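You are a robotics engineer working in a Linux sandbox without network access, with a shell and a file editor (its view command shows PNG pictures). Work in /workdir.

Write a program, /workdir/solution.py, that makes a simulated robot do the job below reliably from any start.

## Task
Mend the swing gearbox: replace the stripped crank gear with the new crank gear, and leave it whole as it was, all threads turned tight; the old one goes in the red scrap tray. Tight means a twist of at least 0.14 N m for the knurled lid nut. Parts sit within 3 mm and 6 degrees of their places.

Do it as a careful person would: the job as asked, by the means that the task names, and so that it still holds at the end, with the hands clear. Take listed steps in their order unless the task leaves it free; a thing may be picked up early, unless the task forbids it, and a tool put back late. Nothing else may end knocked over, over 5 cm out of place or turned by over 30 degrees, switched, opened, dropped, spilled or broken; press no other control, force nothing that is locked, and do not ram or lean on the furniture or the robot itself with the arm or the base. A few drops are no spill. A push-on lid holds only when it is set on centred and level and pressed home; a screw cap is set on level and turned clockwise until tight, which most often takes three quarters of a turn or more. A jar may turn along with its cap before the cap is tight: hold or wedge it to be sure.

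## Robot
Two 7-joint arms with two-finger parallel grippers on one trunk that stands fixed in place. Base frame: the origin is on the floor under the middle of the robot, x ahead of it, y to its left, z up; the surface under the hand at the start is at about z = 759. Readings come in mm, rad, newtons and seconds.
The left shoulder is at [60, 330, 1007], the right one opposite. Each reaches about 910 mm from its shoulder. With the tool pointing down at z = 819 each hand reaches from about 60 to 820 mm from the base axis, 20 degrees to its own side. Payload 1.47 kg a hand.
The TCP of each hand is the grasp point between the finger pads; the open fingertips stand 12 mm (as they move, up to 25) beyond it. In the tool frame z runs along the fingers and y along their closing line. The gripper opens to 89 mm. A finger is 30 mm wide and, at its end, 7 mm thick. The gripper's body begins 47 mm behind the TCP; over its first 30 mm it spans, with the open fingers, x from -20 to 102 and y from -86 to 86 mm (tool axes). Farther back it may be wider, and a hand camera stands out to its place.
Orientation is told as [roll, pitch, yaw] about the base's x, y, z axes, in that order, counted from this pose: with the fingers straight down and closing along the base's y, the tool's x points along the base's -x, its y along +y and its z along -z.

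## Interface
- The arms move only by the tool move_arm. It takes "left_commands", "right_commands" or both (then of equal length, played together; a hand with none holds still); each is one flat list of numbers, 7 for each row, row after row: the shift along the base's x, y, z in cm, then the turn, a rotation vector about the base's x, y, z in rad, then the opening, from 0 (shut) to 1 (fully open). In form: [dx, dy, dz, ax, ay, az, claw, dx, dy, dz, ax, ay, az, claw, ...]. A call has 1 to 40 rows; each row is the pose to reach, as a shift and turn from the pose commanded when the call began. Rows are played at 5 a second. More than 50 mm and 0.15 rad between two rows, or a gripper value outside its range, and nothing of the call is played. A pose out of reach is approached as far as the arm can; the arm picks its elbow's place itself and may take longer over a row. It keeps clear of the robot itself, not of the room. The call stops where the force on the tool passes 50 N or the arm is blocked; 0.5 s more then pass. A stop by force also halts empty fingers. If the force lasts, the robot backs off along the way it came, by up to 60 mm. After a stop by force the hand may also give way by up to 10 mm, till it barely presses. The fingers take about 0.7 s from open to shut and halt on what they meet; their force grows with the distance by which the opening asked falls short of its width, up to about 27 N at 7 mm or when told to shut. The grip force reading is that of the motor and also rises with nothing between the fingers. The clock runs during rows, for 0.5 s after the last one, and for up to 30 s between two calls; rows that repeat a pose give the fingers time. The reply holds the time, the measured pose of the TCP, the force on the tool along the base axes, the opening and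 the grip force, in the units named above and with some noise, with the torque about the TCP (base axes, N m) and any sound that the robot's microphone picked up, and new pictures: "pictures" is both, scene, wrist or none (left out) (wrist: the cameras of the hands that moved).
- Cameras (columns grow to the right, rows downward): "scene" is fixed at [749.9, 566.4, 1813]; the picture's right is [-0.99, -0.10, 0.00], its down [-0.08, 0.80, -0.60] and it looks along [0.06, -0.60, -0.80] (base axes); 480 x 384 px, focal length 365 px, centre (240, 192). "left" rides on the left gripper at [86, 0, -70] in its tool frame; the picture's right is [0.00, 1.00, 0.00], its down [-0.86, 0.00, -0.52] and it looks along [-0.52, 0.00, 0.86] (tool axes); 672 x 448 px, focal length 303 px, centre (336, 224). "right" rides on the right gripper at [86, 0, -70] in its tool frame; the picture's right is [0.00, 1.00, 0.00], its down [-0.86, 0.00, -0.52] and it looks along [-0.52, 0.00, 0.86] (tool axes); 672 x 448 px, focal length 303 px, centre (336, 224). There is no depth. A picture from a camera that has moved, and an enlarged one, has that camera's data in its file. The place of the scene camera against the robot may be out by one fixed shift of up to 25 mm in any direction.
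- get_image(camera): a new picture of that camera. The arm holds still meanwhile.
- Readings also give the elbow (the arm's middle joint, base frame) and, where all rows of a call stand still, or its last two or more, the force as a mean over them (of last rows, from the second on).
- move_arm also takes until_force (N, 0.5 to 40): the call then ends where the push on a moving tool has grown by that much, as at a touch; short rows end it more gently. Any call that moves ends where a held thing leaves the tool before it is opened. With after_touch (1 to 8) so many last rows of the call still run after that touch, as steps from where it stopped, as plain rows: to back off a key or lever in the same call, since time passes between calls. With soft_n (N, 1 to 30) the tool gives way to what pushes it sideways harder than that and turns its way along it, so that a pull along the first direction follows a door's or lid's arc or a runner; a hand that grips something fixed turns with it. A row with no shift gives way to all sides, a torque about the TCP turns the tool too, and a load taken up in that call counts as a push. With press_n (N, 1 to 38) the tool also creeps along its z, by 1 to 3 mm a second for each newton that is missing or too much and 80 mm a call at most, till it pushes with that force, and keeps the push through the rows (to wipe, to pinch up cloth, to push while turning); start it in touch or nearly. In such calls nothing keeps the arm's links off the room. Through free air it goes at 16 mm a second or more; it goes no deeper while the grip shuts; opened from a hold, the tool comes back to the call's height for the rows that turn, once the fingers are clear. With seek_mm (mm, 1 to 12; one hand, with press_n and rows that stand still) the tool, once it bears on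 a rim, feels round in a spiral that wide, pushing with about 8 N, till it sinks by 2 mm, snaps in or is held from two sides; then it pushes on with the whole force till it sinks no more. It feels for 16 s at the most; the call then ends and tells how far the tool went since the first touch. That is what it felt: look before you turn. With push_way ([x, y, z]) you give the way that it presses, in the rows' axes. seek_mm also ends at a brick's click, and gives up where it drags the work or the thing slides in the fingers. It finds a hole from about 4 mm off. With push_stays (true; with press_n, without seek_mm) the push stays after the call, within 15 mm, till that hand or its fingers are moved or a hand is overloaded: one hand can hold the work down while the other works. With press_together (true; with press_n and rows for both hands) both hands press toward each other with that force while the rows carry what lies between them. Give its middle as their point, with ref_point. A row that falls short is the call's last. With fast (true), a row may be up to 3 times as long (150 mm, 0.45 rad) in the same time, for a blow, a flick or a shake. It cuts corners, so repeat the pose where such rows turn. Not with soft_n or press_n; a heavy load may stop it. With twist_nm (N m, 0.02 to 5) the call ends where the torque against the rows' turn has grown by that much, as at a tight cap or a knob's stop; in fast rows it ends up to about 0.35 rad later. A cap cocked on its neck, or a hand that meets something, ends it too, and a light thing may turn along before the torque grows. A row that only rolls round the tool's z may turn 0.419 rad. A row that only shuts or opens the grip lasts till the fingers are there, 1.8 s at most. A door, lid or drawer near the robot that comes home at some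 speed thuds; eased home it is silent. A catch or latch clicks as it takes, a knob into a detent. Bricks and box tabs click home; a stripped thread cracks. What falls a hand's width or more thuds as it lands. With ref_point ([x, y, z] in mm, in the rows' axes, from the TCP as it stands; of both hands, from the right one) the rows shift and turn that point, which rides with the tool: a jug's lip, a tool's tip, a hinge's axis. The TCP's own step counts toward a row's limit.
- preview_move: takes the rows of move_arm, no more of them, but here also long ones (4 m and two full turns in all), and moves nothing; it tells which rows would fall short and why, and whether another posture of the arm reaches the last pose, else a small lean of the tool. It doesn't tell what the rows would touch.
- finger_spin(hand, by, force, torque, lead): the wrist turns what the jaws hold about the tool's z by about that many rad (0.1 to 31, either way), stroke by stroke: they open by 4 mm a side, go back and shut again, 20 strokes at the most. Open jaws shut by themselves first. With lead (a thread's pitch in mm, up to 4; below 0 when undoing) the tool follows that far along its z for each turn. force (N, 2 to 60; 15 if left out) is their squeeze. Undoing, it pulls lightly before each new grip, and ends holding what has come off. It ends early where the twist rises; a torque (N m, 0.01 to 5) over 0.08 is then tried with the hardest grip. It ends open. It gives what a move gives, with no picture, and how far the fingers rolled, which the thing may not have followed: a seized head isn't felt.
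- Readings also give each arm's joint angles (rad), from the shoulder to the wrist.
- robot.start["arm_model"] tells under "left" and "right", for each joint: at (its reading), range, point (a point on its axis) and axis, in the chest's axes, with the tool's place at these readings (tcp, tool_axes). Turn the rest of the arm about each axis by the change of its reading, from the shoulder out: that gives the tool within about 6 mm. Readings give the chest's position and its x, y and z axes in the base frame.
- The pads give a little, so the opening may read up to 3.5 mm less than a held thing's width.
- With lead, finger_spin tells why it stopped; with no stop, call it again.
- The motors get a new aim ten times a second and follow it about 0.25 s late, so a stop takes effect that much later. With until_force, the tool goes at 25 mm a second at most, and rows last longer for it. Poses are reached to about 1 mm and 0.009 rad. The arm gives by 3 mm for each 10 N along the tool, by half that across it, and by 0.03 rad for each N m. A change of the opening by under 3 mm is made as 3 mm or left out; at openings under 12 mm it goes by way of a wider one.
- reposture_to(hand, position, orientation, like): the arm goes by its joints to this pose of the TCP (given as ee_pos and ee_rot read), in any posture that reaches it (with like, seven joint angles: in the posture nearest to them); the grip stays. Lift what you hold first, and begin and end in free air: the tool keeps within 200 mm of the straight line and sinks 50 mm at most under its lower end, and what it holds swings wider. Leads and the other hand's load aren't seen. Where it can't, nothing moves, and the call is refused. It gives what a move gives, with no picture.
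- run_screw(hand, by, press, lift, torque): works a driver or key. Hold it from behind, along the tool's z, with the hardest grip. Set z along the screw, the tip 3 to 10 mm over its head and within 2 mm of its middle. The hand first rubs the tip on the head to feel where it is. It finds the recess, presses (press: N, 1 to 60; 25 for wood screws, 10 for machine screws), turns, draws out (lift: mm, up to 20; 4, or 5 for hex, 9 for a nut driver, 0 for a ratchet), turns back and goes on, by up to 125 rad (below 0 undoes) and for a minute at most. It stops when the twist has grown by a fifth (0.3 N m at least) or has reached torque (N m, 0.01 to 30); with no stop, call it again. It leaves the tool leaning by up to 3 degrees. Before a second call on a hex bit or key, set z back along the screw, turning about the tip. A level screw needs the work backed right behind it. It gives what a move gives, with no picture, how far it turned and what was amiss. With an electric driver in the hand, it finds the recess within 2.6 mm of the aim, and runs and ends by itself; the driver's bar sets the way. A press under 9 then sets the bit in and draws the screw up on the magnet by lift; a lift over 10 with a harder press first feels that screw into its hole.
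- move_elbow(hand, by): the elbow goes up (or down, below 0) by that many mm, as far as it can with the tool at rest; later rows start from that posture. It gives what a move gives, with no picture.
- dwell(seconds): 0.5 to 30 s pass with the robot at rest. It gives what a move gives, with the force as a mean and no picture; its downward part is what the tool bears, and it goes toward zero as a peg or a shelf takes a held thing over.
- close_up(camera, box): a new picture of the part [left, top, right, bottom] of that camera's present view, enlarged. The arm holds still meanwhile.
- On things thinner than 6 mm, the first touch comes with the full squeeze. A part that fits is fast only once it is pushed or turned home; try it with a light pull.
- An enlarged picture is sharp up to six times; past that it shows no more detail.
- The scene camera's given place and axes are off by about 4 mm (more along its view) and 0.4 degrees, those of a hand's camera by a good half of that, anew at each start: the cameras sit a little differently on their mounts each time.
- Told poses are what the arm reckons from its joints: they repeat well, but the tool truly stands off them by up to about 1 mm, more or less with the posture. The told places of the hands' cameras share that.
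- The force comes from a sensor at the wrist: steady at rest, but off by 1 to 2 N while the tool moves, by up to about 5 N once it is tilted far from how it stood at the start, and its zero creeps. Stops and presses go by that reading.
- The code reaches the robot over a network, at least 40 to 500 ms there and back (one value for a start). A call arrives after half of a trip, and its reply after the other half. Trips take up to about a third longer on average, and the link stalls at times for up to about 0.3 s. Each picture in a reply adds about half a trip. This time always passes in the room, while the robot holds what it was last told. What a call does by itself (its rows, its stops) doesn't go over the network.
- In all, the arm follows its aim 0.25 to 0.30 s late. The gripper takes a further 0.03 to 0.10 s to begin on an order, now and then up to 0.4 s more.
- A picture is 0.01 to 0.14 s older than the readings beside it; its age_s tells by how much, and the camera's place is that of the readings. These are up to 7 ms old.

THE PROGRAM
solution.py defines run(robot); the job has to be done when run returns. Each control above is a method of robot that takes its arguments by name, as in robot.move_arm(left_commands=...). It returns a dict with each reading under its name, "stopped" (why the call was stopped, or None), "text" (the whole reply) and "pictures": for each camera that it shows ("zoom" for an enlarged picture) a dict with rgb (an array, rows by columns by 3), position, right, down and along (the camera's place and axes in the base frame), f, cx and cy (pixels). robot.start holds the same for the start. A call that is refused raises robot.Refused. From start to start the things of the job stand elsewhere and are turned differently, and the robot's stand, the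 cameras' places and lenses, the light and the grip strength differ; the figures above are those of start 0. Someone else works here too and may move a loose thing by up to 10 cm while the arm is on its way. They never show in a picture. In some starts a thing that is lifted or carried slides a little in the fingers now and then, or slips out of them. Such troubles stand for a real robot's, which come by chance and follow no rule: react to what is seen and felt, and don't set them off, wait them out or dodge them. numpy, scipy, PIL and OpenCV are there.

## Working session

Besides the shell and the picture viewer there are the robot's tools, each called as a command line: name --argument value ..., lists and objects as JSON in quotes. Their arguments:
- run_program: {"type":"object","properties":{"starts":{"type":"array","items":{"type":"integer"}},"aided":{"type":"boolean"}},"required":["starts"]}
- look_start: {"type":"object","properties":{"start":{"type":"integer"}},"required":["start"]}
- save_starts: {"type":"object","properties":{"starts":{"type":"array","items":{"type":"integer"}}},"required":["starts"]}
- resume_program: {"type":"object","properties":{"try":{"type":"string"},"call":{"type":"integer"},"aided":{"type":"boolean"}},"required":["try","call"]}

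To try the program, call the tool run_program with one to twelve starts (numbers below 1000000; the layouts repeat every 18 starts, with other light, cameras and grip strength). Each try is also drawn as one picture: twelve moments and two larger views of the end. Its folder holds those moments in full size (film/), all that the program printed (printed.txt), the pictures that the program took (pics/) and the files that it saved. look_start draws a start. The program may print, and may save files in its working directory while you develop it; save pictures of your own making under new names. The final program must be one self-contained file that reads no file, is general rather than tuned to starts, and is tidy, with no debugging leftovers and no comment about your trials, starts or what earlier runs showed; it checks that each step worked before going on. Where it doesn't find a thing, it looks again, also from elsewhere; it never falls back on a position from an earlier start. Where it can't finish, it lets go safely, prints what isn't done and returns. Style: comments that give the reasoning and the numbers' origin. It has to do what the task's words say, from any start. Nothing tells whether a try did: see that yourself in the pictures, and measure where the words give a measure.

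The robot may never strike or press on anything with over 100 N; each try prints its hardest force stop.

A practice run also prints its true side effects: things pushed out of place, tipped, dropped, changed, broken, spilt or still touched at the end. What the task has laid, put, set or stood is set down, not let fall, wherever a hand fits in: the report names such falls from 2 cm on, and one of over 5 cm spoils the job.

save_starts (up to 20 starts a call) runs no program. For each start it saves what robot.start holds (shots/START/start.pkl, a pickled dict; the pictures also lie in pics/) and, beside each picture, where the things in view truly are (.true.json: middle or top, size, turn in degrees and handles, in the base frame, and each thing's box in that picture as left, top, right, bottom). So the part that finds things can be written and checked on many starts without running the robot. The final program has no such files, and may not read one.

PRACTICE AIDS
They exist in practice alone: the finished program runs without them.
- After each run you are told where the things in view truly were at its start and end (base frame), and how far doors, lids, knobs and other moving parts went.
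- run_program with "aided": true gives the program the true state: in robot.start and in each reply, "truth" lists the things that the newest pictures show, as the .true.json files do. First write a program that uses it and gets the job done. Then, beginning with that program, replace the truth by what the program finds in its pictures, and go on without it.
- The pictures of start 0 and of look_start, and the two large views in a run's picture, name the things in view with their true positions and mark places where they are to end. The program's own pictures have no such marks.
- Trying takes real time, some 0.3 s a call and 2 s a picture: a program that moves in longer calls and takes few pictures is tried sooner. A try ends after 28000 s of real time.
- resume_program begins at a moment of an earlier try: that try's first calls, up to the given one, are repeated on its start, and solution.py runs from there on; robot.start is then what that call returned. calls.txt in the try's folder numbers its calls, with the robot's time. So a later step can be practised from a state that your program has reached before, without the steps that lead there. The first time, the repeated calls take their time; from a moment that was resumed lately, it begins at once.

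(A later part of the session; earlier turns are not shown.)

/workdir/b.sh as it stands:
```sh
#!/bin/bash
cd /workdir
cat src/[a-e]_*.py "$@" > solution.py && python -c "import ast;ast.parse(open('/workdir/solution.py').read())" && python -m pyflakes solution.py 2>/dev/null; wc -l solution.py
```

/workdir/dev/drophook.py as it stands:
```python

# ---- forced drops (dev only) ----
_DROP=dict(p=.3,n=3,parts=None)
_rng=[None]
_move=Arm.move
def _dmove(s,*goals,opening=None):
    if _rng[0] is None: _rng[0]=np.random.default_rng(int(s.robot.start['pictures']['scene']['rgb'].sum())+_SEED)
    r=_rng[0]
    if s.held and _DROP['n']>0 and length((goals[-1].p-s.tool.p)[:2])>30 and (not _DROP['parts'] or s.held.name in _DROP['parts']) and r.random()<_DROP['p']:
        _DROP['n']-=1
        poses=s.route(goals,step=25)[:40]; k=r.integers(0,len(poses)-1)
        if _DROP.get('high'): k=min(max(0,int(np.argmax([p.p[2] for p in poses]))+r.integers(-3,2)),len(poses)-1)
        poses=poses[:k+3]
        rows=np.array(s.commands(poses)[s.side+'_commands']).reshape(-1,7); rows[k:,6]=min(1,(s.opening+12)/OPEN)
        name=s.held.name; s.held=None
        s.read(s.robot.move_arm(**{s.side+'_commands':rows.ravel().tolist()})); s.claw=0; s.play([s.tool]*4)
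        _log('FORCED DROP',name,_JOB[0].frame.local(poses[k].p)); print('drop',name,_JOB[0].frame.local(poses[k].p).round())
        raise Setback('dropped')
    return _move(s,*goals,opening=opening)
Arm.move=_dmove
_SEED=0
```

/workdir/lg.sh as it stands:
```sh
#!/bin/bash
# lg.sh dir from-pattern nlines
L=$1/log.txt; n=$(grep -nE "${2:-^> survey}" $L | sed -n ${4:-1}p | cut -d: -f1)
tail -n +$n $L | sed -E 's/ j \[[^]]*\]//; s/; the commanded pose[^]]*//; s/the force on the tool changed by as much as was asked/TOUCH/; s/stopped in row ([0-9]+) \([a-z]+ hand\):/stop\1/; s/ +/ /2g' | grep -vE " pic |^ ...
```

run_program --starts '[11]' --aided true

```text
start 11: the program ran to its end; ended at 666 s after 199 calls; force stops 0; side effects: none; picture: runs/034_start11/film.png
truly, at the start (base frame, mm): new crank gear middle [516.0, 151.0, 772.0], turned 71.0 degrees; gearbox lid middle [560.0, -92.0, 823.0], turned -90.0 degrees; knurled lid nut middle [560.0, -55.0, 841.0], turned -90.0 degrees; swing knob middle [558.0, -113.0, 847.0], turned -90.0 degrees; swing scrap top [470.0, -16.0, 763.0], turned -102.0 degrees; red scrap tray middle [470.0, -16.0, 771.0], turned -102.0 degrees
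truly, at the end (base frame, mm): new crank gear middle [558.0, -86.0, 812.0], turned 71.0 degrees; gearbox lid middle [561.0, -91.0, 823.0], turned -90.0 degrees; knurled lid nut middle [560.0, -55.0, 841.0], turned -77.0 degrees; swing knob middle [558.0, -113.0, 847.0], turned -105.0 degrees; stripped crank gear middle [470.0, -21.0, 776.0], turned -75.0 degrees; swing scrap top [470.0, -16.0, 763.0], turned -102.0 degrees
truly, parts that move: press ram slides from 0 (shut) to 44 (open) mm: -0 at the start, -0 to -0 on the way, -0 at the end; press lever turns from 0 (shut) to 115 (open) degrees: -0 at the start, -0 to -0 on the way, -0 at the end
The gearbox is mended.
calls 199 clock 665.6 cpu 28
```

run_program --starts '[12,13,14,15,16,17,9,10]' --aided true

```text
start 12: the program ran to its end; ended at 616 s after 215 calls; force stops 0; side effects: none; picture: runs/035_start12/film.png
truly, at the start (base frame, mm): new crank gear middle [649.0, 28.0, 772.0], turned -41.0 degrees; gearbox lid middle [610.0, -142.0, 823.0], turned -90.0 degrees; knurled lid nut middle [610.0, -105.0, 841.0], turned -90.0 degrees; swing knob middle [608.0, -163.0, 847.0], turned -90.0 degrees; swing scrap top [531.0, -23.0, 763.0], turned 49.0 degrees; red scrap tray middle [531.0, -23.0, 771.0], turned 49.0 degrees
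truly, at the end (base frame, mm): new crank gear middle [608.0, -136.0, 812.0], turned -55.0 degrees; gearbox lid middle [610.0, -142.0, 823.0], turned -90.0 degrees; knurled lid nut middle [610.0, -105.0, 841.0], turned 14.0 degrees; swing knob middle [608.0, -163.0, 847.0], turned -61.0 degrees; stripped crank gear middle [530.0, -24.0, 776.0], turned -91.0 degrees; swing scrap top [531.0, -22.0, 763.0], turned 49.0 degrees
truly, parts that move: press ram slides from 0 (shut) to 44 (open) mm: -0 at the start, -0 to -0 on the way, -0 at the end; press lever turns from 0 (shut) to 115 (open) degrees: -0 at the start, -0 to -0 on the way, -0 at the end
The gearbox is mended.
calls 215 clock 616.4 cpu 37

start 13: the program ran to its end; ended at 658 s after 216 calls; force stops 0; side effects: none; picture: runs/035_start13/film.png
truly, at the start (base frame, mm): new crank gear middle [696.0, -96.0, 772.0], turned -96.0 degrees; gearbox lid middle [610.0, -92.0, 823.0], turned -90.0 degrees; knurled lid nut middle [610.0, -55.0, 841.0], turned -90.0 degrees; swing knob middle [608.0, -113.0, 847.0], turned -90.0 degrees; swing scrap top [538.0, 21.0, 763.0], turned 41.0 degrees; red scrap tray middle [538.0, 21.0, 771.0], turned 41.0 degrees
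truly, at the end (base frame, mm): gearbox lid middle [611.0, -91.0, 823.0], turned -90.0 degrees; knurled lid nut middle [610.0, -55.0, 841.0], turned -101.0 degrees; swing knob middle [608.0, -113.0, 847.0], turned -119.0 degrees; stripped crank gear middle [533.0, 17.0, 776.0], turned -90.0 degrees; swing scrap top [538.0, 21.0, 763.0], turned 41.0 degrees
truly, parts that move: press ram slides from 0 (shut) to 44 (open) mm: -0 at the start, -0 to -0 on the way, -0 at the end
push the knob home: the knob is not where it was; trying again
The gearbox is mended.
calls 216 clock 657.6 cpu 38

start 14: the program ran to its end; ended at 678 s after 215 calls; force stops 0; side effects: none; picture: runs/035_start14/film.png
truly, at the start (base frame, mm): new crank gear middle [571.0, 67.0, 772.0], turned -12.0 degrees; gearbox lid middle [510.0, -92.0, 823.0], turned -90.0 degrees; knurled lid nut middle [510.0, -55.0, 841.0], turned -90.0 degrees; swing knob middle [508.0, -113.0, 847.0], turned -90.0 degrees; swing scrap top [461.0, 63.0, 763.0], turned -78.0 degrees; red scrap tray middle [461.0, 63.0, 771.0], turned -78.0 degrees
truly, at the end (base frame, mm): gearbox lid middle [510.0, -92.0, 823.0], turned -90.0 degrees; knurled lid nut middle [510.0, -55.0, 841.0], turned -105.0 degrees; swing knob middle [508.0, -113.0, 847.0], turned -90.0 degrees; stripped crank gear middle [459.0, 63.0, 776.0], turned -90.0 degrees; swing scrap top [461.0, 63.0, 763.0], turned -78.0 degrees
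truly, parts that move: press ram slides from 0 (shut) to 44 (open) mm: -0 at the start, -0 to -0 on the way, -0 at the end
push the knob home: the knob is not where it was; trying again
The gearbox is mended.
calls 215 clock 677.9 cpu 38

start 15: the program ran to its end; ended at 671 s after 238 calls; force stops 0; side effects: none; picture: runs/035_start15/film.png
truly, at the start (base frame, mm): new crank gear middle [689.0, -8.0, 772.0], turned 33.0 degrees; gearbox lid middle [660.0, -92.0, 823.0], turned -90.0 degrees; knurled lid nut middle [660.0, -55.0, 841.0], turned -90.0 degrees; swing knob middle [658.0, -113.0, 847.0], turned -90.0 degrees; swing scrap top [568.0, 112.0, 763.0], turned -70.0 degrees; red scrap tray middle [568.0, 112.0, 771.0], turned -70.0 degrees
truly, at the end (base frame, mm): new crank gear middle [658.0, -86.0, 812.0], turned 30.0 degrees; gearbox lid middle [661.0, -92.0, 823.0], turned -90.0 degrees; knurled lid nut middle [660.0, -55.0, 841.0], turned -79.0 degrees; swing knob middle [658.0, -113.0, 847.0], turned -60.0 degrees; stripped crank gear middle [570.0, 106.0, 776.0], turned -75.0 degrees; swing scrap top [568.0, 112.0, 763.0], turned -70.0 degrees
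truly, parts that move: press ram slides from 0 (shut) to 44 (open) mm: -0 at the start, -0 to -0 on the way, -0 at the end
fit the new crank gear: the fingers did not close on the new crank gear; trying again
The gearbox is mended.
calls 238 clock 671.2 cpu 40

start 16: the program ran to its end; ended at 647 s after 211 calls; force stops 0; side effects: none; picture: runs/035_start16/film.png
truly, at the start (base frame, mm): new crank gear middle [413.0, -307.0, 772.0], turned -55.0 degrees; gearbox lid middle [510.0, -192.0, 823.0], turned -90.0 degrees; knurled lid nut middle [510.0, -155.0, 841.0], turned -90.0 degrees; swing knob middle [508.0, -213.0, 847.0], turned -90.0 degrees; swing scrap top [605.0, -58.0, 763.0], turned -26.0 degrees; red scrap tray middle [605.0, -58.0, 771.0], turned -26.0 degrees
truly, at the end (base frame, mm): new crank gear middle [508.0, -186.0, 812.0], turned -77.0 degrees; gearbox lid middle [511.0, -191.0, 823.0], turned -90.0 degrees; knurled lid nut middle [510.0, -155.0, 841.0], turned -45.0 degrees; swing knob middle [508.0, -213.0, 847.0], turned -104.0 degrees; stripped crank gear middle [596.0, -53.0, 776.0], turned -75.0 degrees; swing scrap top [605.0, -58.0, 763.0], turned -26.0 degrees
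truly, parts that move: press ram slides from 0 (shut) to 44 (open) mm: -0 at the start, -0 to -0 on the way, -0 at the end; left front guard clip turns from 0 (shut) to 90 (open) degrees: 90 at the start, 90 to 90 on the way, 90 at the end; press lever turns from 0 (shut) to 115 (open) degrees: -0 at the start, -0 to -0 on the way, -0 at the end
The gearbox is mended.
calls 211 clock 647.2 cpu 35

start 17: the program ran to its end; ended at 627 s after 191 calls; force stops 0; side effects: none; picture: runs/035_start17/film.png
truly, at the start (base frame, mm): new crank gear middle [472.0, -199.0, 772.0], turned -108.0 degrees; gearbox lid middle [560.0, -192.0, 823.0], turned -90.0 degrees; knurled lid nut middle [560.0, -155.0, 841.0], turned -90.0 degrees; swing knob middle [558.0, -213.0, 847.0], turned -90.0 degrees; swing scrap top [532.0, -52.0, 763.0], turned -83.0 degrees; red scrap tray middle [532.0, -52.0, 771.0], turned -83.0 degrees
truly, at the end (base frame, mm): new crank gear middle [558.0, -186.0, 812.0], turned -108.0 degrees; gearbox lid middle [561.0, -192.0, 823.0], turned -90.0 degrees; knurled lid nut middle [560.0, -155.0, 841.0], turned 16.0 degrees; swing knob middle [558.0, -213.0, 847.0], turned -105.0 degrees; stripped crank gear middle [534.0, -65.0, 776.0], turned -75.0 degrees; swing scrap top [532.0, -52.0, 763.0], turned -83.0 degrees
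truly, parts that move: press ram slides from 0 (shut) to 44 (open) mm: -0 at the start, -0 to -0 on the way, -0 at the end; press lever turns from 0 (shut) to 115 (open) degrees: -0 at the start, -0 to -0 on the way, -0 at the end
The gearbox is mended.
calls 191 clock 626.4 cpu 29

start 9: the program ran to its end; ended at 586 s after 203 calls; force stops 0; side effects: none; picture: runs/035_start9/film.png
truly, at the start (base frame, mm): new crank gear middle [589.0, 42.0, 772.0], turned 131.0 degrees; gearbox lid middle [660.0, -92.0, 823.0], turned -90.0 degrees; knurled lid nut middle [660.0, -55.0, 841.0], turned -90.0 degrees; swing knob middle [658.0, -113.0, 847.0], turned -90.0 degrees; swing scrap top [563.0, -89.0, 763.0], turned 180.0 degrees; red scrap tray middle [563.0, -89.0, 771.0], turned 180.0 degrees
truly, at the end (base frame, mm): new crank gear middle [658.0, -86.0, 812.0], turned 116.0 degrees; gearbox lid middle [660.0, -91.0, 823.0], turned -90.0 degrees; knurled lid nut middle [660.0, -55.0, 841.0], turned -79.0 degrees; swing knob middle [658.0, -113.0, 847.0], turned -90.0 degrees; stripped crank gear middle [575.0, -94.0, 776.0], turned -75.0 degrees; swing scrap top [563.0, -89.0, 763.0], turned 180.0 degrees
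truly, parts that move: press ram slides from 0 (shut) to 44 (open) mm: -0 at the start, -0 to -0 on the way, -0 at the end
The gearbox is mended.
calls 203 clock 585.7 cpu 29

start 10: the program ran to its end; ended at 621 s after 201 calls; force stops 0; side effects: none; picture: runs/035_start10/film.png
truly, at the start (base frame, mm): new crank gear middle [493.0, 117.0, 772.0], turned 38.0 degrees; gearbox lid middle [567.0, -58.0, 823.0], turned -45.0 degrees; knurled lid nut middle [541.0, -32.0, 841.0], turned -45.0 degrees; swing knob middle [581.0, -74.0, 847.0], turned -45.0 degrees; swing scrap top [422.0, -20.0, 763.0], turned -92.0 degrees; red scrap tray middle [422.0, -20.0, 771.0], turned -92.0 degrees
truly, at the end (base frame, mm): new crank gear middle [562.0, -55.0, 812.0], turned 23.0 degrees; gearbox lid middle [568.0, -58.0, 823.0], turned -46.0 degrees; knurled lid nut middle [541.0, -32.0, 841.0], turned 29.0 degrees; swing knob middle [581.0, -74.0, 847.0], turned -15.0 degrees; stripped crank gear middle [421.0, -18.0, 776.0], turned -45.0 degrees; swing scrap top [422.0, -20.0, 763.0], turned -92.0 degrees; sponge middle [495.0, 566.0, 916.0]; nail brush middle [580.0, 637.0, 917.0], turned -53.0 degrees
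truly, parts that move: press ram slides from 0 (shut) to 44 (open) mm: -0 at the start, -0 to -0 on the way, -0 at the end
The gearbox is mended.
calls 201 clock 620.7 cpu 30
```

```bash
cd /workdir && ./lg.sh runs/035_start13 "^> put_on knob" 45; echo ======; ./lg.sh runs/035_start14 "^> put_on knob" 30; echo =====; ./lg.sh runs/035_start15 "^> put_on new" 45
```

```text
> put_on knob 
 > plain_way knob 
 < plain_way <[ 0. 0. 35.] yaw -45 lean 0> 0.0s 
 > take knob <[ 0. 0. 35.] yaw -45 lean 0> 40 22 
  #181 t578.9 r 8r <[ 519.9 -145.9 839.6] yaw -135 lean 0> F [-0.1 0.3 0.6] w 40.4 
   judge inspect knob 0.01 <[ 518.4 -137. 758.9] hd -90 tilt 0.0> ERR [ 32.41 -61.97 -0.1 ]
 ! take Setback('the knob is not where it was')
! put_on Setback('the knob is not where it was')
> put_on knob 
 > plain_way knob 
  > find knob 
   #183 t580.9 r 2r <[ 520.1 -145.9 840.3] yaw -135 lean 0> F [0. 0.1 0.2] w 40.4 
   #184 t583.7 r 9r <[ 586. 65.5 1048. ] yaw -90 lean 6> F [0. 0.4 0.3] w 88.8 
   #186 t586.0 r 4r <[ 610. -41.4 1049.3] yaw -90 lean 0> F [0.1 0.2 0.3] w 88.8 
   #188 t588.1 r 4r <[ 610.1 -166.3 1048.8] yaw -90 lean 0> F [0.2 0.1 0.4] w 88.8 
   #190 t594.7 r 9r <[489.2 -74.4 846.8] yaw -29 lean 0> F [-0.1 0.2 0.2] w 88.8 
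   #192 t599.4 r 17r <[490.3 -73.8 846.5] yaw -149 lean 0> F [-0.1 0.5 0.3] w 88.8 
   #194 t604.1 r 17r <[489.7 -74.5 847.2] yaw 90 lean 0> F [-0.3 0.1 0.4] w 88.8 
   recognise knob [487.34 -71.59 771.9 ] 1.75 <[486. -74.5 758.5] hd 0 tilt 0.4> ERR [-0.03 0.56 -0.47]
  < find None 9.4s 
 < plain_way <[ 0. 0. 35.] yaw 15 lean 0> 9.4s 
 > take knob <[ 0. 0. 35.] yaw 15 lean 0> 40 22 
  #196 t616.0 r 26r <[485.8 -74. 839.4] yaw -75 lean 0> F [0. 0.4 0.2] w 40.0 
   judge inspect knob 1.80 <[486.2 -74.1 758.9] hd -90 tilt 0.0> ERR [ 0.25 0.89 -0.1 ]
  #198 t617.9 r 2r <[486.6 -74.2 823.1] yaw -75 lean 0> F [0. 0.4 0.3] w 40.0 
  #199 t619.5 r 4r <[485.9 -73.7 824.3] yaw -74 lean 0> F [0. 0.5 0.3] w 40.0 
  #200 t621.1 r 4r <[486.3 -74.6 823.1] yaw -75 lean 0> F [-0.1 0.3 0.2] w 40.0 
  #201 t622.7 r 4r <[486.1 -74.3 824.3] yaw -75 lean 0> F [-0.1 0.6 0.2] w 40.0 
  #202 t626.0 r 12r <[486.5 -73.8 793.8] yaw -75 lean 0> F [-0.1 0.3 0.6] w 40.0 {'until_force': 5} 
  #203 t627.8 r 3r <[486.6 -73.8 794.1] yaw -75 lean 0> F [0. 0.5 0.8] w 21.6 
  #204 t629.6 r 5r <[486.4 -73.9 804.5] yaw -75 lean 0> F [-0.1 0.3 -0.1] w 21.6 {'until_force': 16} 
 > insert knob <[ 608.1 -113.3 832.9] hd -90 tilt 0.0> 
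  #205 t630.8 r 2r <[486.6 -73.8 827.9] yaw -75 lean 0> F [0. 0.4 0.5] w 21.6 
  #206 t633.8 r 11r <[ 607.9 -112.9 894.7] yaw -89 lean 0> F [-0.2 0.4 0.3] w 21.6 
   judge inspect knob 1.66 <[ 608.3 -114.1 858.9] hd -104 tilt 1.3> ERR [ 0.06 0.19 -1.12]
  #208 t636.3 r 5r <[ 607.9 -112.7 885.4] yaw -90 lean 0> F [-0.2 0.1 0.2] w 21.6 {'until_force': 3} 
  #209 t638.7 r 8r <[ 608. -112.5 869.5] yaw -90 lean 0> F [0.1 0.4 0.9] w 21.6 {'until_force': 3} ["stop8 TOUCH]
  #210 t640.0 r 3r <[ 608.4 -112.2 869.5] yaw -90 lean 0> F [-0.2 0.4 0.8] w 21.6 {'until_force': 3} ["stop3 TOUCH]
 > push_knob 
  #211 t649.2 r 3r <[ 607.4 -112.8 868.4] yaw -90 lean 2> F [0.5 0.7 0.9] w 21.6 {'press_n': 15, 'seek_mm': 3} ['the right tool went since the first touch: [-0.9, -0.8, -1.1]', 'heard: snap', 'stop3 i
 < push_knob True 0.0s 
 > let_go knob <[ 608.1 -113.3 832.9] hd -90 tilt 0.0> 
  #212 t650.8 r 3r <[ 607.3 -112.8 868.5] yaw -90 lean 2> F [0. 0.2 0.4] w 40.0 
  #213 t652.3 r 3r <[ 607.4 -114.9 913.5] yaw -90 lean 2> F [0.1 0.4 0.3] w 40.4 
 #214 t653.5 r 2r <[ 607.9 -113.1 912.3] yaw -90 lean 0> F [-0.2 0.4 0.2] w 40.4 
======
> put_on knob 
 > plain_way knob 
 < plain_way <[ 0. 0. 35.] yaw -45 lean 0> 0.0s 
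 > take knob <[ 0. 0. 35.] yaw -45 lean 0> 40 22 
  #179 t601.1 l 8r <[ 420.8 -145.9 838.5] yaw -134 lean 0> F [-0.6 -0.4 0.7] w 39.6 
   judge inspect knob 0.03 <[ 417.7 -153.2 759.2] hd -89 tilt 0.0> ERR [ 6.72 61.81 0.2 ]
 ! take Setback('the knob is not where it was')
! put_on Setback('the knob is not where it was')
> put_on knob 
 > plain_way knob 
  > find knob 
   #181 t602.9 l 2r <[ 421. -145.5 841.9] yaw -134 lean 0> F [-0.6 -0.2 0.5] w 39.6 
   #182 t605.7 l 10r <[ 508.8 84.6 1049.3] yaw -90 lean 0> F [-0.5 -0.4 0.6] w 88.9 
   #184 t607.8 l 4r <[ 509.2 -40.3 1049. ] yaw -89 lean 0> F [-0.7 -0.4 0.4] w 88.9 
   #186 t610.0 l 4r <[ 492.1 -145. 1047.5] yaw -89 lean 6> F [-0.6 -0.9 0.7] w 88.9 
   #188 t616.1 l 6r <[ 412.1 -213. 852.1] yaw -117 lean 0> F [-0.8 -0.6 0.7] w 88.9 
   #190 t620.7 l 17r <[ 413. -212.8 852.6] yaw 123 lean 0> F [-0.7 -0.3 0.6] w 88.9 
   #192 t625.3 l 17r <[ 413.2 -212.8 852.4] yaw 3 lean 0> F [-0.6 -0.4 0.6] w 88.9 
   recognise knob [ 412.77 -210.59 772.2 ] 1.12 <[ 411.3 -212.8 759.9] hd -14 tilt 7.2> ERR [-0.25 0.52 0.76]
  < find None 9.6s 
 < plain_way <[ 0. 0. 35.] yaw -15 lean 0> 9.7s 
 > take knob <[ 0. 0. 35.] yaw -15 lean 0> 40 22 
  #194 t638.7 l 33r <[ 410.7 -214.6 839.1] yaw -104 lean 0> F [-0.8 0. 0.7] w 39.6 
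   judge inspect knob 1.66 <[ 410.8 -215.6 759.2] hd -89 tilt 0.0> ERR [-0.25 -0.56 0.2 ]
  #196 t640.5 l 2r <[ 411. -215.7 823.9] yaw -105 lean 0> F [-1. -0.3 0.6] w 39.6 
  #197 t643.4 l 11r <[ 410.6 -215.8 794.4] yaw -105 lean 0> F [-0.7 -0.2 0.3] w 39.6 {'until_force': 5} 
  #198 t645.0 l 3r <[ 410.6 -215.8 794.4] yaw -105 lean 0> F [-0.6 -0.1 0.4] w 22.0 
  #199 t646.7 l 5r <[ 410.6 -215.5 805. ] yaw -105 lean 0> F [-0.8 -0.4 0.4] w 22.0 {'until_force': 16} 
 > insert knob <[ 508.2 -114.3 833.2] hd -89 tilt 0.0> 
  #200 t647.9 l 2r <[ 410.5 -215.2 828.6] yaw -105 lean 0> F [-0.9 -0.2 0.5] w 22.0 
=====
> put_on new crank gear 
 > plain_way new crank gear 
 < plain_way <[ 0. 0. 38.] yaw 0 lean 0> 0.0s 
 > take new crank gear <[ 0. 0. 38.] yaw 0 lean 0> 28 13 
  #96 t322.1 r 5r <[690.3 -8.9 840.8] yaw -90 lean 0> F [-0.3 0.4 -0.1] w 27.6 
   judge inspect new crank gear 1.65 <[689.5 -8.2 759.1] hd -90 tilt 0.0> ERR [ 0.52 -0.23 0.1 ]
  #98 t324.0 r 2r <[689. -7.4 827.2] yaw -90 lean 0> F [-0.2 0.3 -0.3] w 27.6 
  #99 t325.5 r 4r <[689.9 -8.4 827.6] yaw -90 lean 0> F [-0.6 0.3 -0.3] w 27.6 
  #100 t327.1 r 4r <[689.3 -8.2 827.1] yaw -90 lean 0> F [-0.4 0.3 -0.4] w 27.6 
  #101 t330.2 r 12r <[689.4 -8. 796.9] yaw -90 lean 0> F [-0.6 0. -0.1] w 27.6 {'until_force': 5} 
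  #102 t331.8 r 3r <[689.4 -7.9 797. ] yaw -90 lean 0> F [-0.4 0.2 -0.2] w 0.0 
  #103 t333.5 r 3r <[689.4 -7.9 797. ] yaw -90 lean 0> F [-0.6 0.1 -0.2] w 28.1 
  #104 t334.8 r 2r <[689.8 -7.9 827. ] yaw -90 lean 0> F [-0.4 0.5 -0.7] w 28.1 
 ! take Setback('the fingers did not close on the new crank gear')
! put_on Setback('the fingers did not close on the new crank gear')
> put_on new crank gear 
 > plain_way new crank gear 
  > find new crank gear 
   #105 t336.0 r 2r <[689.4 -7.7 841. ] yaw -90 lean 0> F [-0.5 0.2 -0.4] w 28.1 
   #106 t338.1 r 6r <[ 611.8 49.8 1043.6] yaw -90 lean 11> F [-0.2 0.2 -0.2] w 88.8 
   #108 t340.0 r 4r <[ 634. -55. 1047.2] yaw -90 lean 6> F [-0.3 0.3 -0.5] w 88.8 
   #110 t342.1 r 4r <[ 660. -167.2 1049.4] yaw -90 lean 0> F [-0.2 0. -0.2] w 88.8 
   #112 t347.9 r 12r <[725. 5.9 848. ] yaw -33 lean 11> F [-0.3 0.1 -0.3] w 88.8 
   #114 t349.4 r 2r <[725.2 6.2 851.5] yaw -33 lean 11> F [-0.4 0.1 -0.6] w 88.8 
   #115 t353.8 r 18r <[725. 5. 845.8] yaw -153 lean 12> F [ 0.1 0.2 -0.4] w 88.8 
   #117 t359.9 r 21r <[724.6 5.6 846.2] yaw 86 lean 12> F [-0.3 0.3 -0.1] w 88.8 
   recognise new crank gear [738.8 12.78 767.1 ] 1.56 <[743.4 21.7 759.1] hd -0 tilt 0.5> ERR [ 0.31 -0.4 0.14]
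  < find None 9.6s 
 < plain_way None 9.6s 
 > shift new crank gear 
  > resting_place right new crank gear <[-0. -5.3 38.6] yaw -90 lean 15> 29 [0. 0. 1.] <[738.1 21.6 797.7] yaw -180 lean 15> 
  < resting_place <[665.8 21.8 759.1] hd -90 tilt 0.0> 0.1s 
  #119 preview every row is in reach
  > take new crank gear <[-0. -5.3 38.6] yaw -90 lean 15> 29 13 
   #120 t372.2 r 14r <[726. 22. 840.9] yaw -180 lean 15> F [-0.5 0.1 -0.5] w 28.8 
    judge inspect new crank gear 1.27 <[743.1 21.9 759.1] hd -90 tilt 0.0> ERR [ 0.09 -0.11 0.1 ]
   #122 t374.0 r 2r <[729.4 21.9 826.2] yaw -180 lean 15> F [-0.1 0.3 -0.4] w 28.3 
   #123 t375.6 r 4r <[731. 22.5 827.7] yaw 180 lean 15> F [-0.2 0.1 -0.3] w 28.8 
   #124 t377.1 r 4r <[730. 21.3 826.4] yaw -180 lean 15> F [-0.4 0.4 -0.3] w 28.8 
   #125 t378.7 r 4r <[730.1 21.5 826.5] yaw -180 lean 15> F [-0.3 0.2 -0.4] w 28.8 
   #126 t381.6 r 11r <[737.3 22.1 798.3] yaw -180 lean 15> F [-0.2 0.1 -0.5] w 28.8 {'until_force': 5} 
   #127 t383.2 r 3r <[737.4 22.3 797.8] yaw -180 lean 15> F [ 0. 0.3 -0.5] w 13.1 
   #128 t384.9 r 5r <[737. 22.2 808. ] yaw -180 lean 15> F [-0.2 0.3 -0.6] w 13.1 {'until_force': 16} 
  > set_down <[665.8 21.8 759.1] hd -90 tilt 0.0> 
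   #129 t386.2 r 2r <[737.7 22.1 831.7] yaw -180 lean 15> F [-0.1 0.3 -1. ] w 13.1 
```

View /workdir/runs/035_start15/film.png

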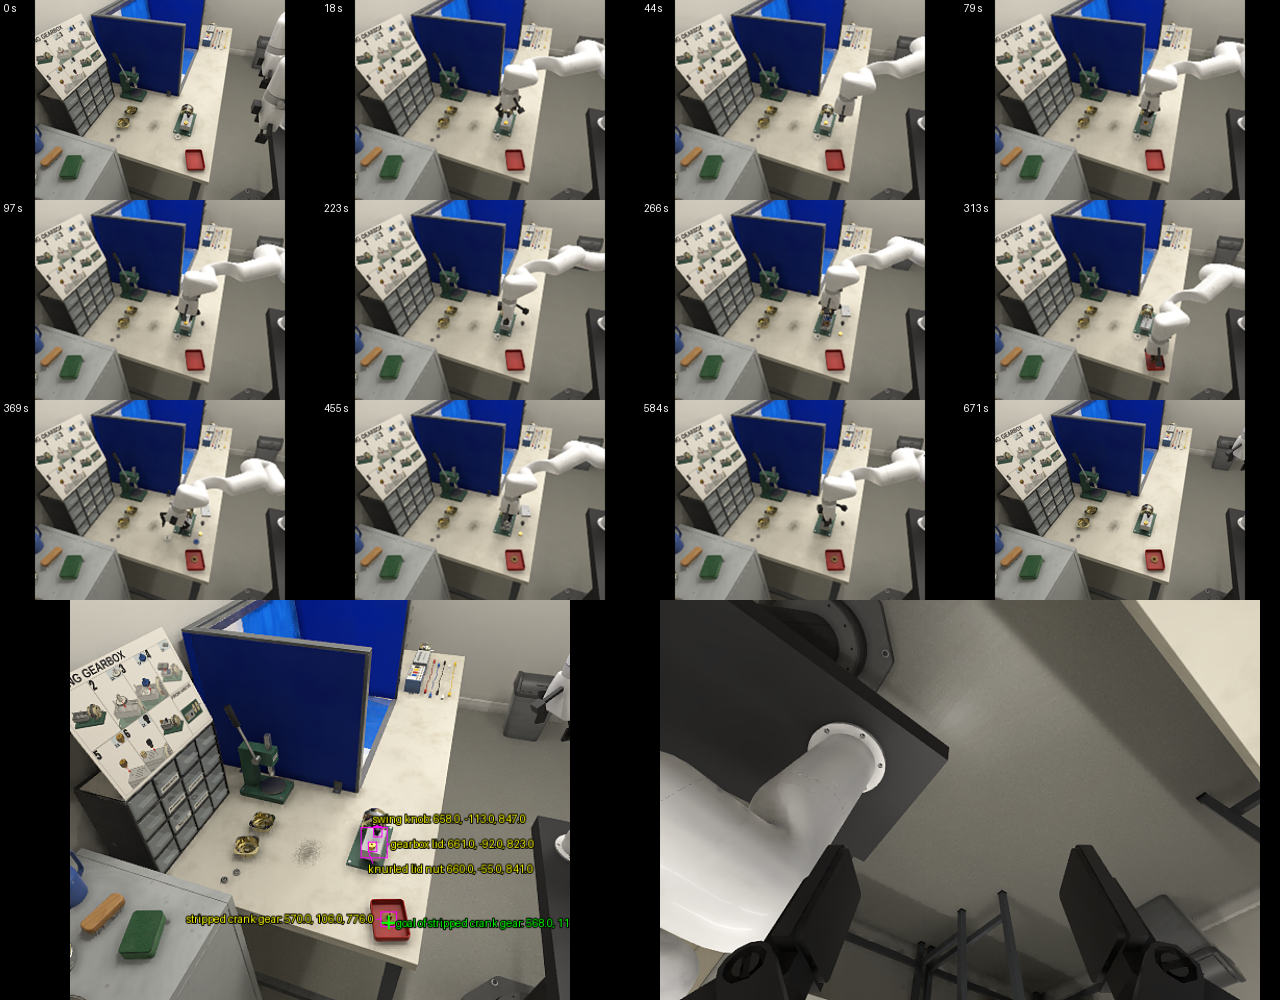

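```bash
cd /workdir && ./b.sh dev/hook.py dev/drophook.py
```

```text
1690 solution.py
```

run_program --starts '[0,1,2,3]' --aided true

```text
start 0: the program ran to its end; ended at 588 s after 212 calls; force stops 0; side effects: none; picture: runs/036_start0/film.png
truly, at the start (base frame, mm): new crank gear middle [647.0, 138.0, 772.0], turned 40.0 degrees; gearbox lid middle [610.0, -42.0, 823.0], turned -90.0 degrees; knurled lid nut middle [610.0, -5.0, 841.0], turned -90.0 degrees; swing knob middle [608.0, -63.0, 847.0], turned -90.0 degrees; swing scrap top [505.0, 47.0, 763.0], turned -92.0 degrees; red scrap tray middle [505.0, 47.0, 771.0], turned -92.0 degrees
truly, at the end (base frame, mm): new crank gear middle [608.0, -36.0, 812.0], turned 35.0 degrees; worm wheel middle [608.0, -63.0, 812.0], turned -88.0 degrees; gearbox lid middle [611.0, -42.0, 823.0], turned -90.0 degrees; knurled lid nut middle [610.0, -5.0, 841.0], turned -98.0 degrees; swing knob middle [608.0, -63.0, 847.0], turned -60.0 degrees; stripped crank gear middle [506.0, 49.0, 776.0], turned -74.0 degrees; swing scrap top [505.0, 47.0, 763.0], turned -92.0 degrees
truly, parts that move: press ram slides from 0 (shut) to 44 (open) mm: -0 at the start, -0 to -0 on the way, -0 at the end
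The gearbox is mended.
calls 212 clock 587.9 cpu 25

start 1: the program ran to its end; ended at 593 s after 179 calls; force stops 0; side effects: none; picture: runs/036_start1/film.png
truly, at the start (base frame, mm): new crank gear middle [674.0, 16.0, 772.0], turned -141.0 degrees; gearbox lid middle [610.0, -142.0, 823.0], turned -90.0 degrees; knurled lid nut middle [610.0, -105.0, 841.0], turned -90.0 degrees; swing knob middle [608.0, -163.0, 847.0], turned -90.0 degrees; swing scrap top [511.0, -113.0, 763.0], turned -101.0 degrees; red scrap tray middle [511.0, -113.0, 771.0], turned -101.0 degrees
truly, at the end (base frame, mm): new crank gear middle [674.0, 16.0, 772.0], turned -141.0 degrees; worm wheel middle [608.0, -163.0, 812.0], turned -90.0 degrees; gearbox lid middle [576.0, -40.0, 780.0], turned 115.0 degrees; knurled lid nut middle [613.0, -26.0, 769.0], turned 64.0 degrees; swing knob middle [521.0, -220.0, 773.0], turned -45.0 degrees; stripped crank gear middle [608.0, -136.0, 812.0], turned -90.0 degrees; swing scrap top [510.0, -117.0, 763.0], turned -102.0 degrees
truly, parts that move: press ram slides from 0 (shut) to 44 (open) mm: -0 at the start, -0 to -0 on the way, -0 at the end
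drop lid [-23.  -9. 124.]
lift the lid off: dropped; trying again
drop lid [-129.  -68.   89.]
lift the lid off: dropped; trying again
lift the lid off: there is no way to take hold of the lid; trying again
lift the lid off: there is no way to take hold of the lid; trying again
lift the lid off: there is no way to take hold of the lid; trying again
lift the lid off: there is no way to take hold of the lid; trying again
lift the lid off: there is no way to take hold of the lid; trying again
Giving up: it went wrong too often. Not done: lift the lid off; lift the worm wheel out; put the stripped gear into the scrap tray; fit the new crank gear; fit the worm wheel; fit the lid; screw the lid nut tight; push the knob home.
calls 179 clock 593.0 cpu 121

start 2: the program ran to its end; ended at 732 s after 237 calls; force stops 0; side effects: none; picture: runs/036_start2/film.png
truly, at the start (base frame, mm): new crank gear middle [439.0, -19.0, 772.0], turned 96.0 degrees; gearbox lid middle [510.0, -42.0, 823.0], turned -90.0 degrees; knurled lid nut middle [510.0, -5.0, 841.0], turned -90.0 degrees; swing knob middle [508.0, -63.0, 847.0], turned -90.0 degrees; swing scrap top [484.0, 135.0, 763.0], turned -69.0 degrees; red scrap tray middle [484.0, 135.0, 771.0], turned -69.0 degrees
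truly, at the end (base frame, mm): new crank gear middle [439.0, -19.0, 772.0], turned 96.0 degrees; worm wheel middle [508.0, -63.0, 812.0], turned -90.0 degrees; gearbox lid middle [435.0, -268.0, 807.0], turned -119.0 degrees; knurled lid nut middle [586.0, 74.0, 769.0], turned -56.0 degrees; swing knob middle [612.0, -308.0, 770.0], turned 174.0 degrees; stripped crank gear middle [508.0, -36.0, 812.0], turned -90.0 degrees; swing scrap top [484.0, 135.0, 763.0], turned -69.0 degrees
truly, parts that move: press ram slides from 0 (shut) to 44 (open) mm: -0 at the start, -0 to -0 on the way, -0 at the end; press lever turns from 0 (shut) to 115 (open) degrees: -0 at the start, -0 to -0 on the way, -0 at the end; left front guard clip turns from 0 (shut) to 90 (open) degrees: 90 at the start, 90 to 90 on the way, 90 at the end
drop lid [ 91. -62. 129.]
lift the lid off: dropped; trying again
drop lid [166. -90. 124.]
lift the lid off: dropped; trying again
lift the lid off: there is no way to take hold of the lid; trying again
lift the lid off: there is no way to take hold of the lid; trying again
Giving up: the lid is nowhere to be seen. Not done: lift the lid off; lift the worm wheel out; put the stripped gear into the scrap tray; fit the new crank gear; fit the worm wheel; fit the lid; screw the lid nut tight; push the knob home.
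calls 237 clock 731.8 cpu 194

start 3: the program ran to its end; ended at 810 s after 310 calls; force stops 0; side effects: none; picture: runs/036_start3/film.png
truly, at the start (base frame, mm): new crank gear middle [597.0, 90.0, 772.0], turned 138.0 degrees; gearbox lid middle [510.0, -92.0, 823.0], turned -90.0 degrees; knurled lid nut middle [510.0, -55.0, 841.0], turned -90.0 degrees; swing knob middle [508.0, -113.0, 847.0], turned -90.0 degrees; swing scrap top [502.0, 58.0, 763.0], turned 92.0 degrees; red scrap tray middle [502.0, 58.0, 771.0], turned 92.0 degrees
truly, at the end (base frame, mm): new crank gear middle [508.0, -86.0, 812.0], turned -177.0 degrees; worm wheel middle [508.0, -113.0, 812.0], turned -89.0 degrees; gearbox lid middle [510.0, -92.0, 823.0], turned -91.0 degrees; knurled lid nut middle [510.0, -55.0, 841.0], turned -45.0 degrees; swing knob middle [508.0, -113.0, 847.0], turned -90.0 degrees; stripped crank gear middle [503.0, 62.0, 776.0], turned 47.0 degrees; swing scrap top [502.0, 58.0, 763.0], turned 93.0 degrees
truly, parts that move: press ram slides from 0 (shut) to 44 (open) mm: -0 at the start, -0 to -0 on the way, -0 at the end
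drop stripped crank gear [-129.   -6.  139.]
put the stripped gear into the scrap tray: dropped; trying again
drop worm wheel [ 19. -15. 141.]
fit the worm wheel: dropped; trying again
drop worm wheel [ 15. -38. 119.]
fit the worm wheel: dropped; trying again
The gearbox is mended.
calls 310 clock 809.7 cpu 61
```

```bash
cd /workdir && ./lg.sh runs/036_start1 "^> take_off lid$|^> take_off lid " 130 2| grep -vE "^ *#[0-9]+ t" | head -90
```

```text
> take_off lid 
 > plain_way lid 
 < plain_way <[ 0. 0. 26.] yaw 0 lean 0> 0.0s 
 > take lid <[ 0. 0. 26.] yaw 0 lean 0> 72 56 
   judge inspect lid 1.68 <[ 610.2 -141.8 814.2] hd -90 tilt 0.0> ERR [ 0.24 0.2 -0.8 ]
 > set_aside 
  > resting_place right lid <[ 0.1 0.1 25.5] yaw 0 lean 0> 72 [0. 0. 1.] <[ 609.8 -141.8 864.8] yaw -90 lean 0> 
  < resting_place <[544.8 32. 758.2] hd -105 tilt 0.0> 0.1s 
  > set_down <[544.8 32. 758.2] hd -105 tilt 0.0> 
   FORCED DROP lid [-22.64 -8.79 124.41]
  ! set_down Setback('dropped')
 ! set_aside Setback('dropped')
! take_off Setback('dropped')
> take_off lid 
 > find lid 
  recognise lid [ 592.18 -144.2 814.2 ] 1.28 <[ 595.8 -126.4 837. ] yaw 74 lean 21> ERR [ 0.47 -0.23 -3.53]
 < find None 13.9s 
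 > plain_way lid 
 > shift lid 
  > resting_place right lid <[-48. 0. -4.] hd 0 tilt 45.0> 72 [-0.97 0. 0.26] <[607.4 -79.7 840.7] yaw 66 lean 49> 
  < resting_place <[532.7 0.3 804.6] hd 90 tilt 75.0> 0.1s 
  #78 preview every row is in reach
  > take lid <[-48. 0. -4.] hd 0 tilt 45.0> 72 56 
    judge inspect lid 1.47 <[ 595.4 -129.2 838. ] yaw 75 lean 23> ERR [ 0.44 -2.89 -2.33]
  > set_down <[532.7 0.3 804.6] hd 90 tilt 75.0> 
   > let_go lid None 
 > plain_way lid 
  > find lid 
   recognise lid [544.18 -0.2 766.2 ] 1.53 <[544.5 -23.2 786.2] yaw -89 lean 14> ERR [ 0.16 -0.12 -2.56]
  < find None 14.2s 
 < plain_way None 14.2s 
 > shift lid 
  > resting_place right lid <[-5.7 0. 2.3] hd 180 tilt 45.0> 68 [-0.97 0. 0.26] <[544.5 -29.2 789. ] yaw 90 lean 31> 
  < resting_place <[539.3 13.5 804.6] hd -45 tilt 75.0> 0.1s 
  #105 preview every row is in reach
  > take lid <[-5.7 0. 2.3] hd 180 tilt 45.0> 68 56 
    judge inspect lid 1.32 <[544.9 -24.6 787.4] yaw -89 lean 16> ERR [ 0.49 -1.72 -1.28]
  > set_down <[539.3 13.5 804.6] hd -45 tilt 75.0> 
   FORCED DROP lid [-129.14 -67.93 89.36]
  ! set_down Setback('dropped')
 ! shift Setback('dropped')
! take_off Setback('dropped')
> take_off lid 
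 > find lid 
  recognise lid [576.18 -24.2 774.2 ] 1.17 <[579.5 -39.4 784.7] yaw -66 lean 29> ERR [ 0.06 -1.24 -2.28]
 < find None 14.3s 
 > plain_way lid 
 > shift lid 
 ! shift Setback('there is no way to take hold of the lid')
! take_off Setback('there is no way to take hold of the lid')
> take_off lid 
 > find lid 
  recognise lid [576.18 -24.2 766.2 ] 1.16 <[579.5 -39.3 784.6] yaw -66 lean 29> ERR [ 0.01 -1.19 -2.41]
 < find None 14.0s 
 > plain_way lid 
 > shift lid 
 ! shift Setback('there is no way to take hold of the lid')
! take_off Setback('there is no way to take hold of the lid')
> take_off lid 
 > find lid 
  recognise lid [576.18 -24.2 774.2 ] 1.19 <[579.7 -39.5 784.5] yaw -66 lean 30> ERR [ 0.16 -1.35 -2.44]
 < find None 13.4s 
 > plain_way lid 
 > shift lid 
```

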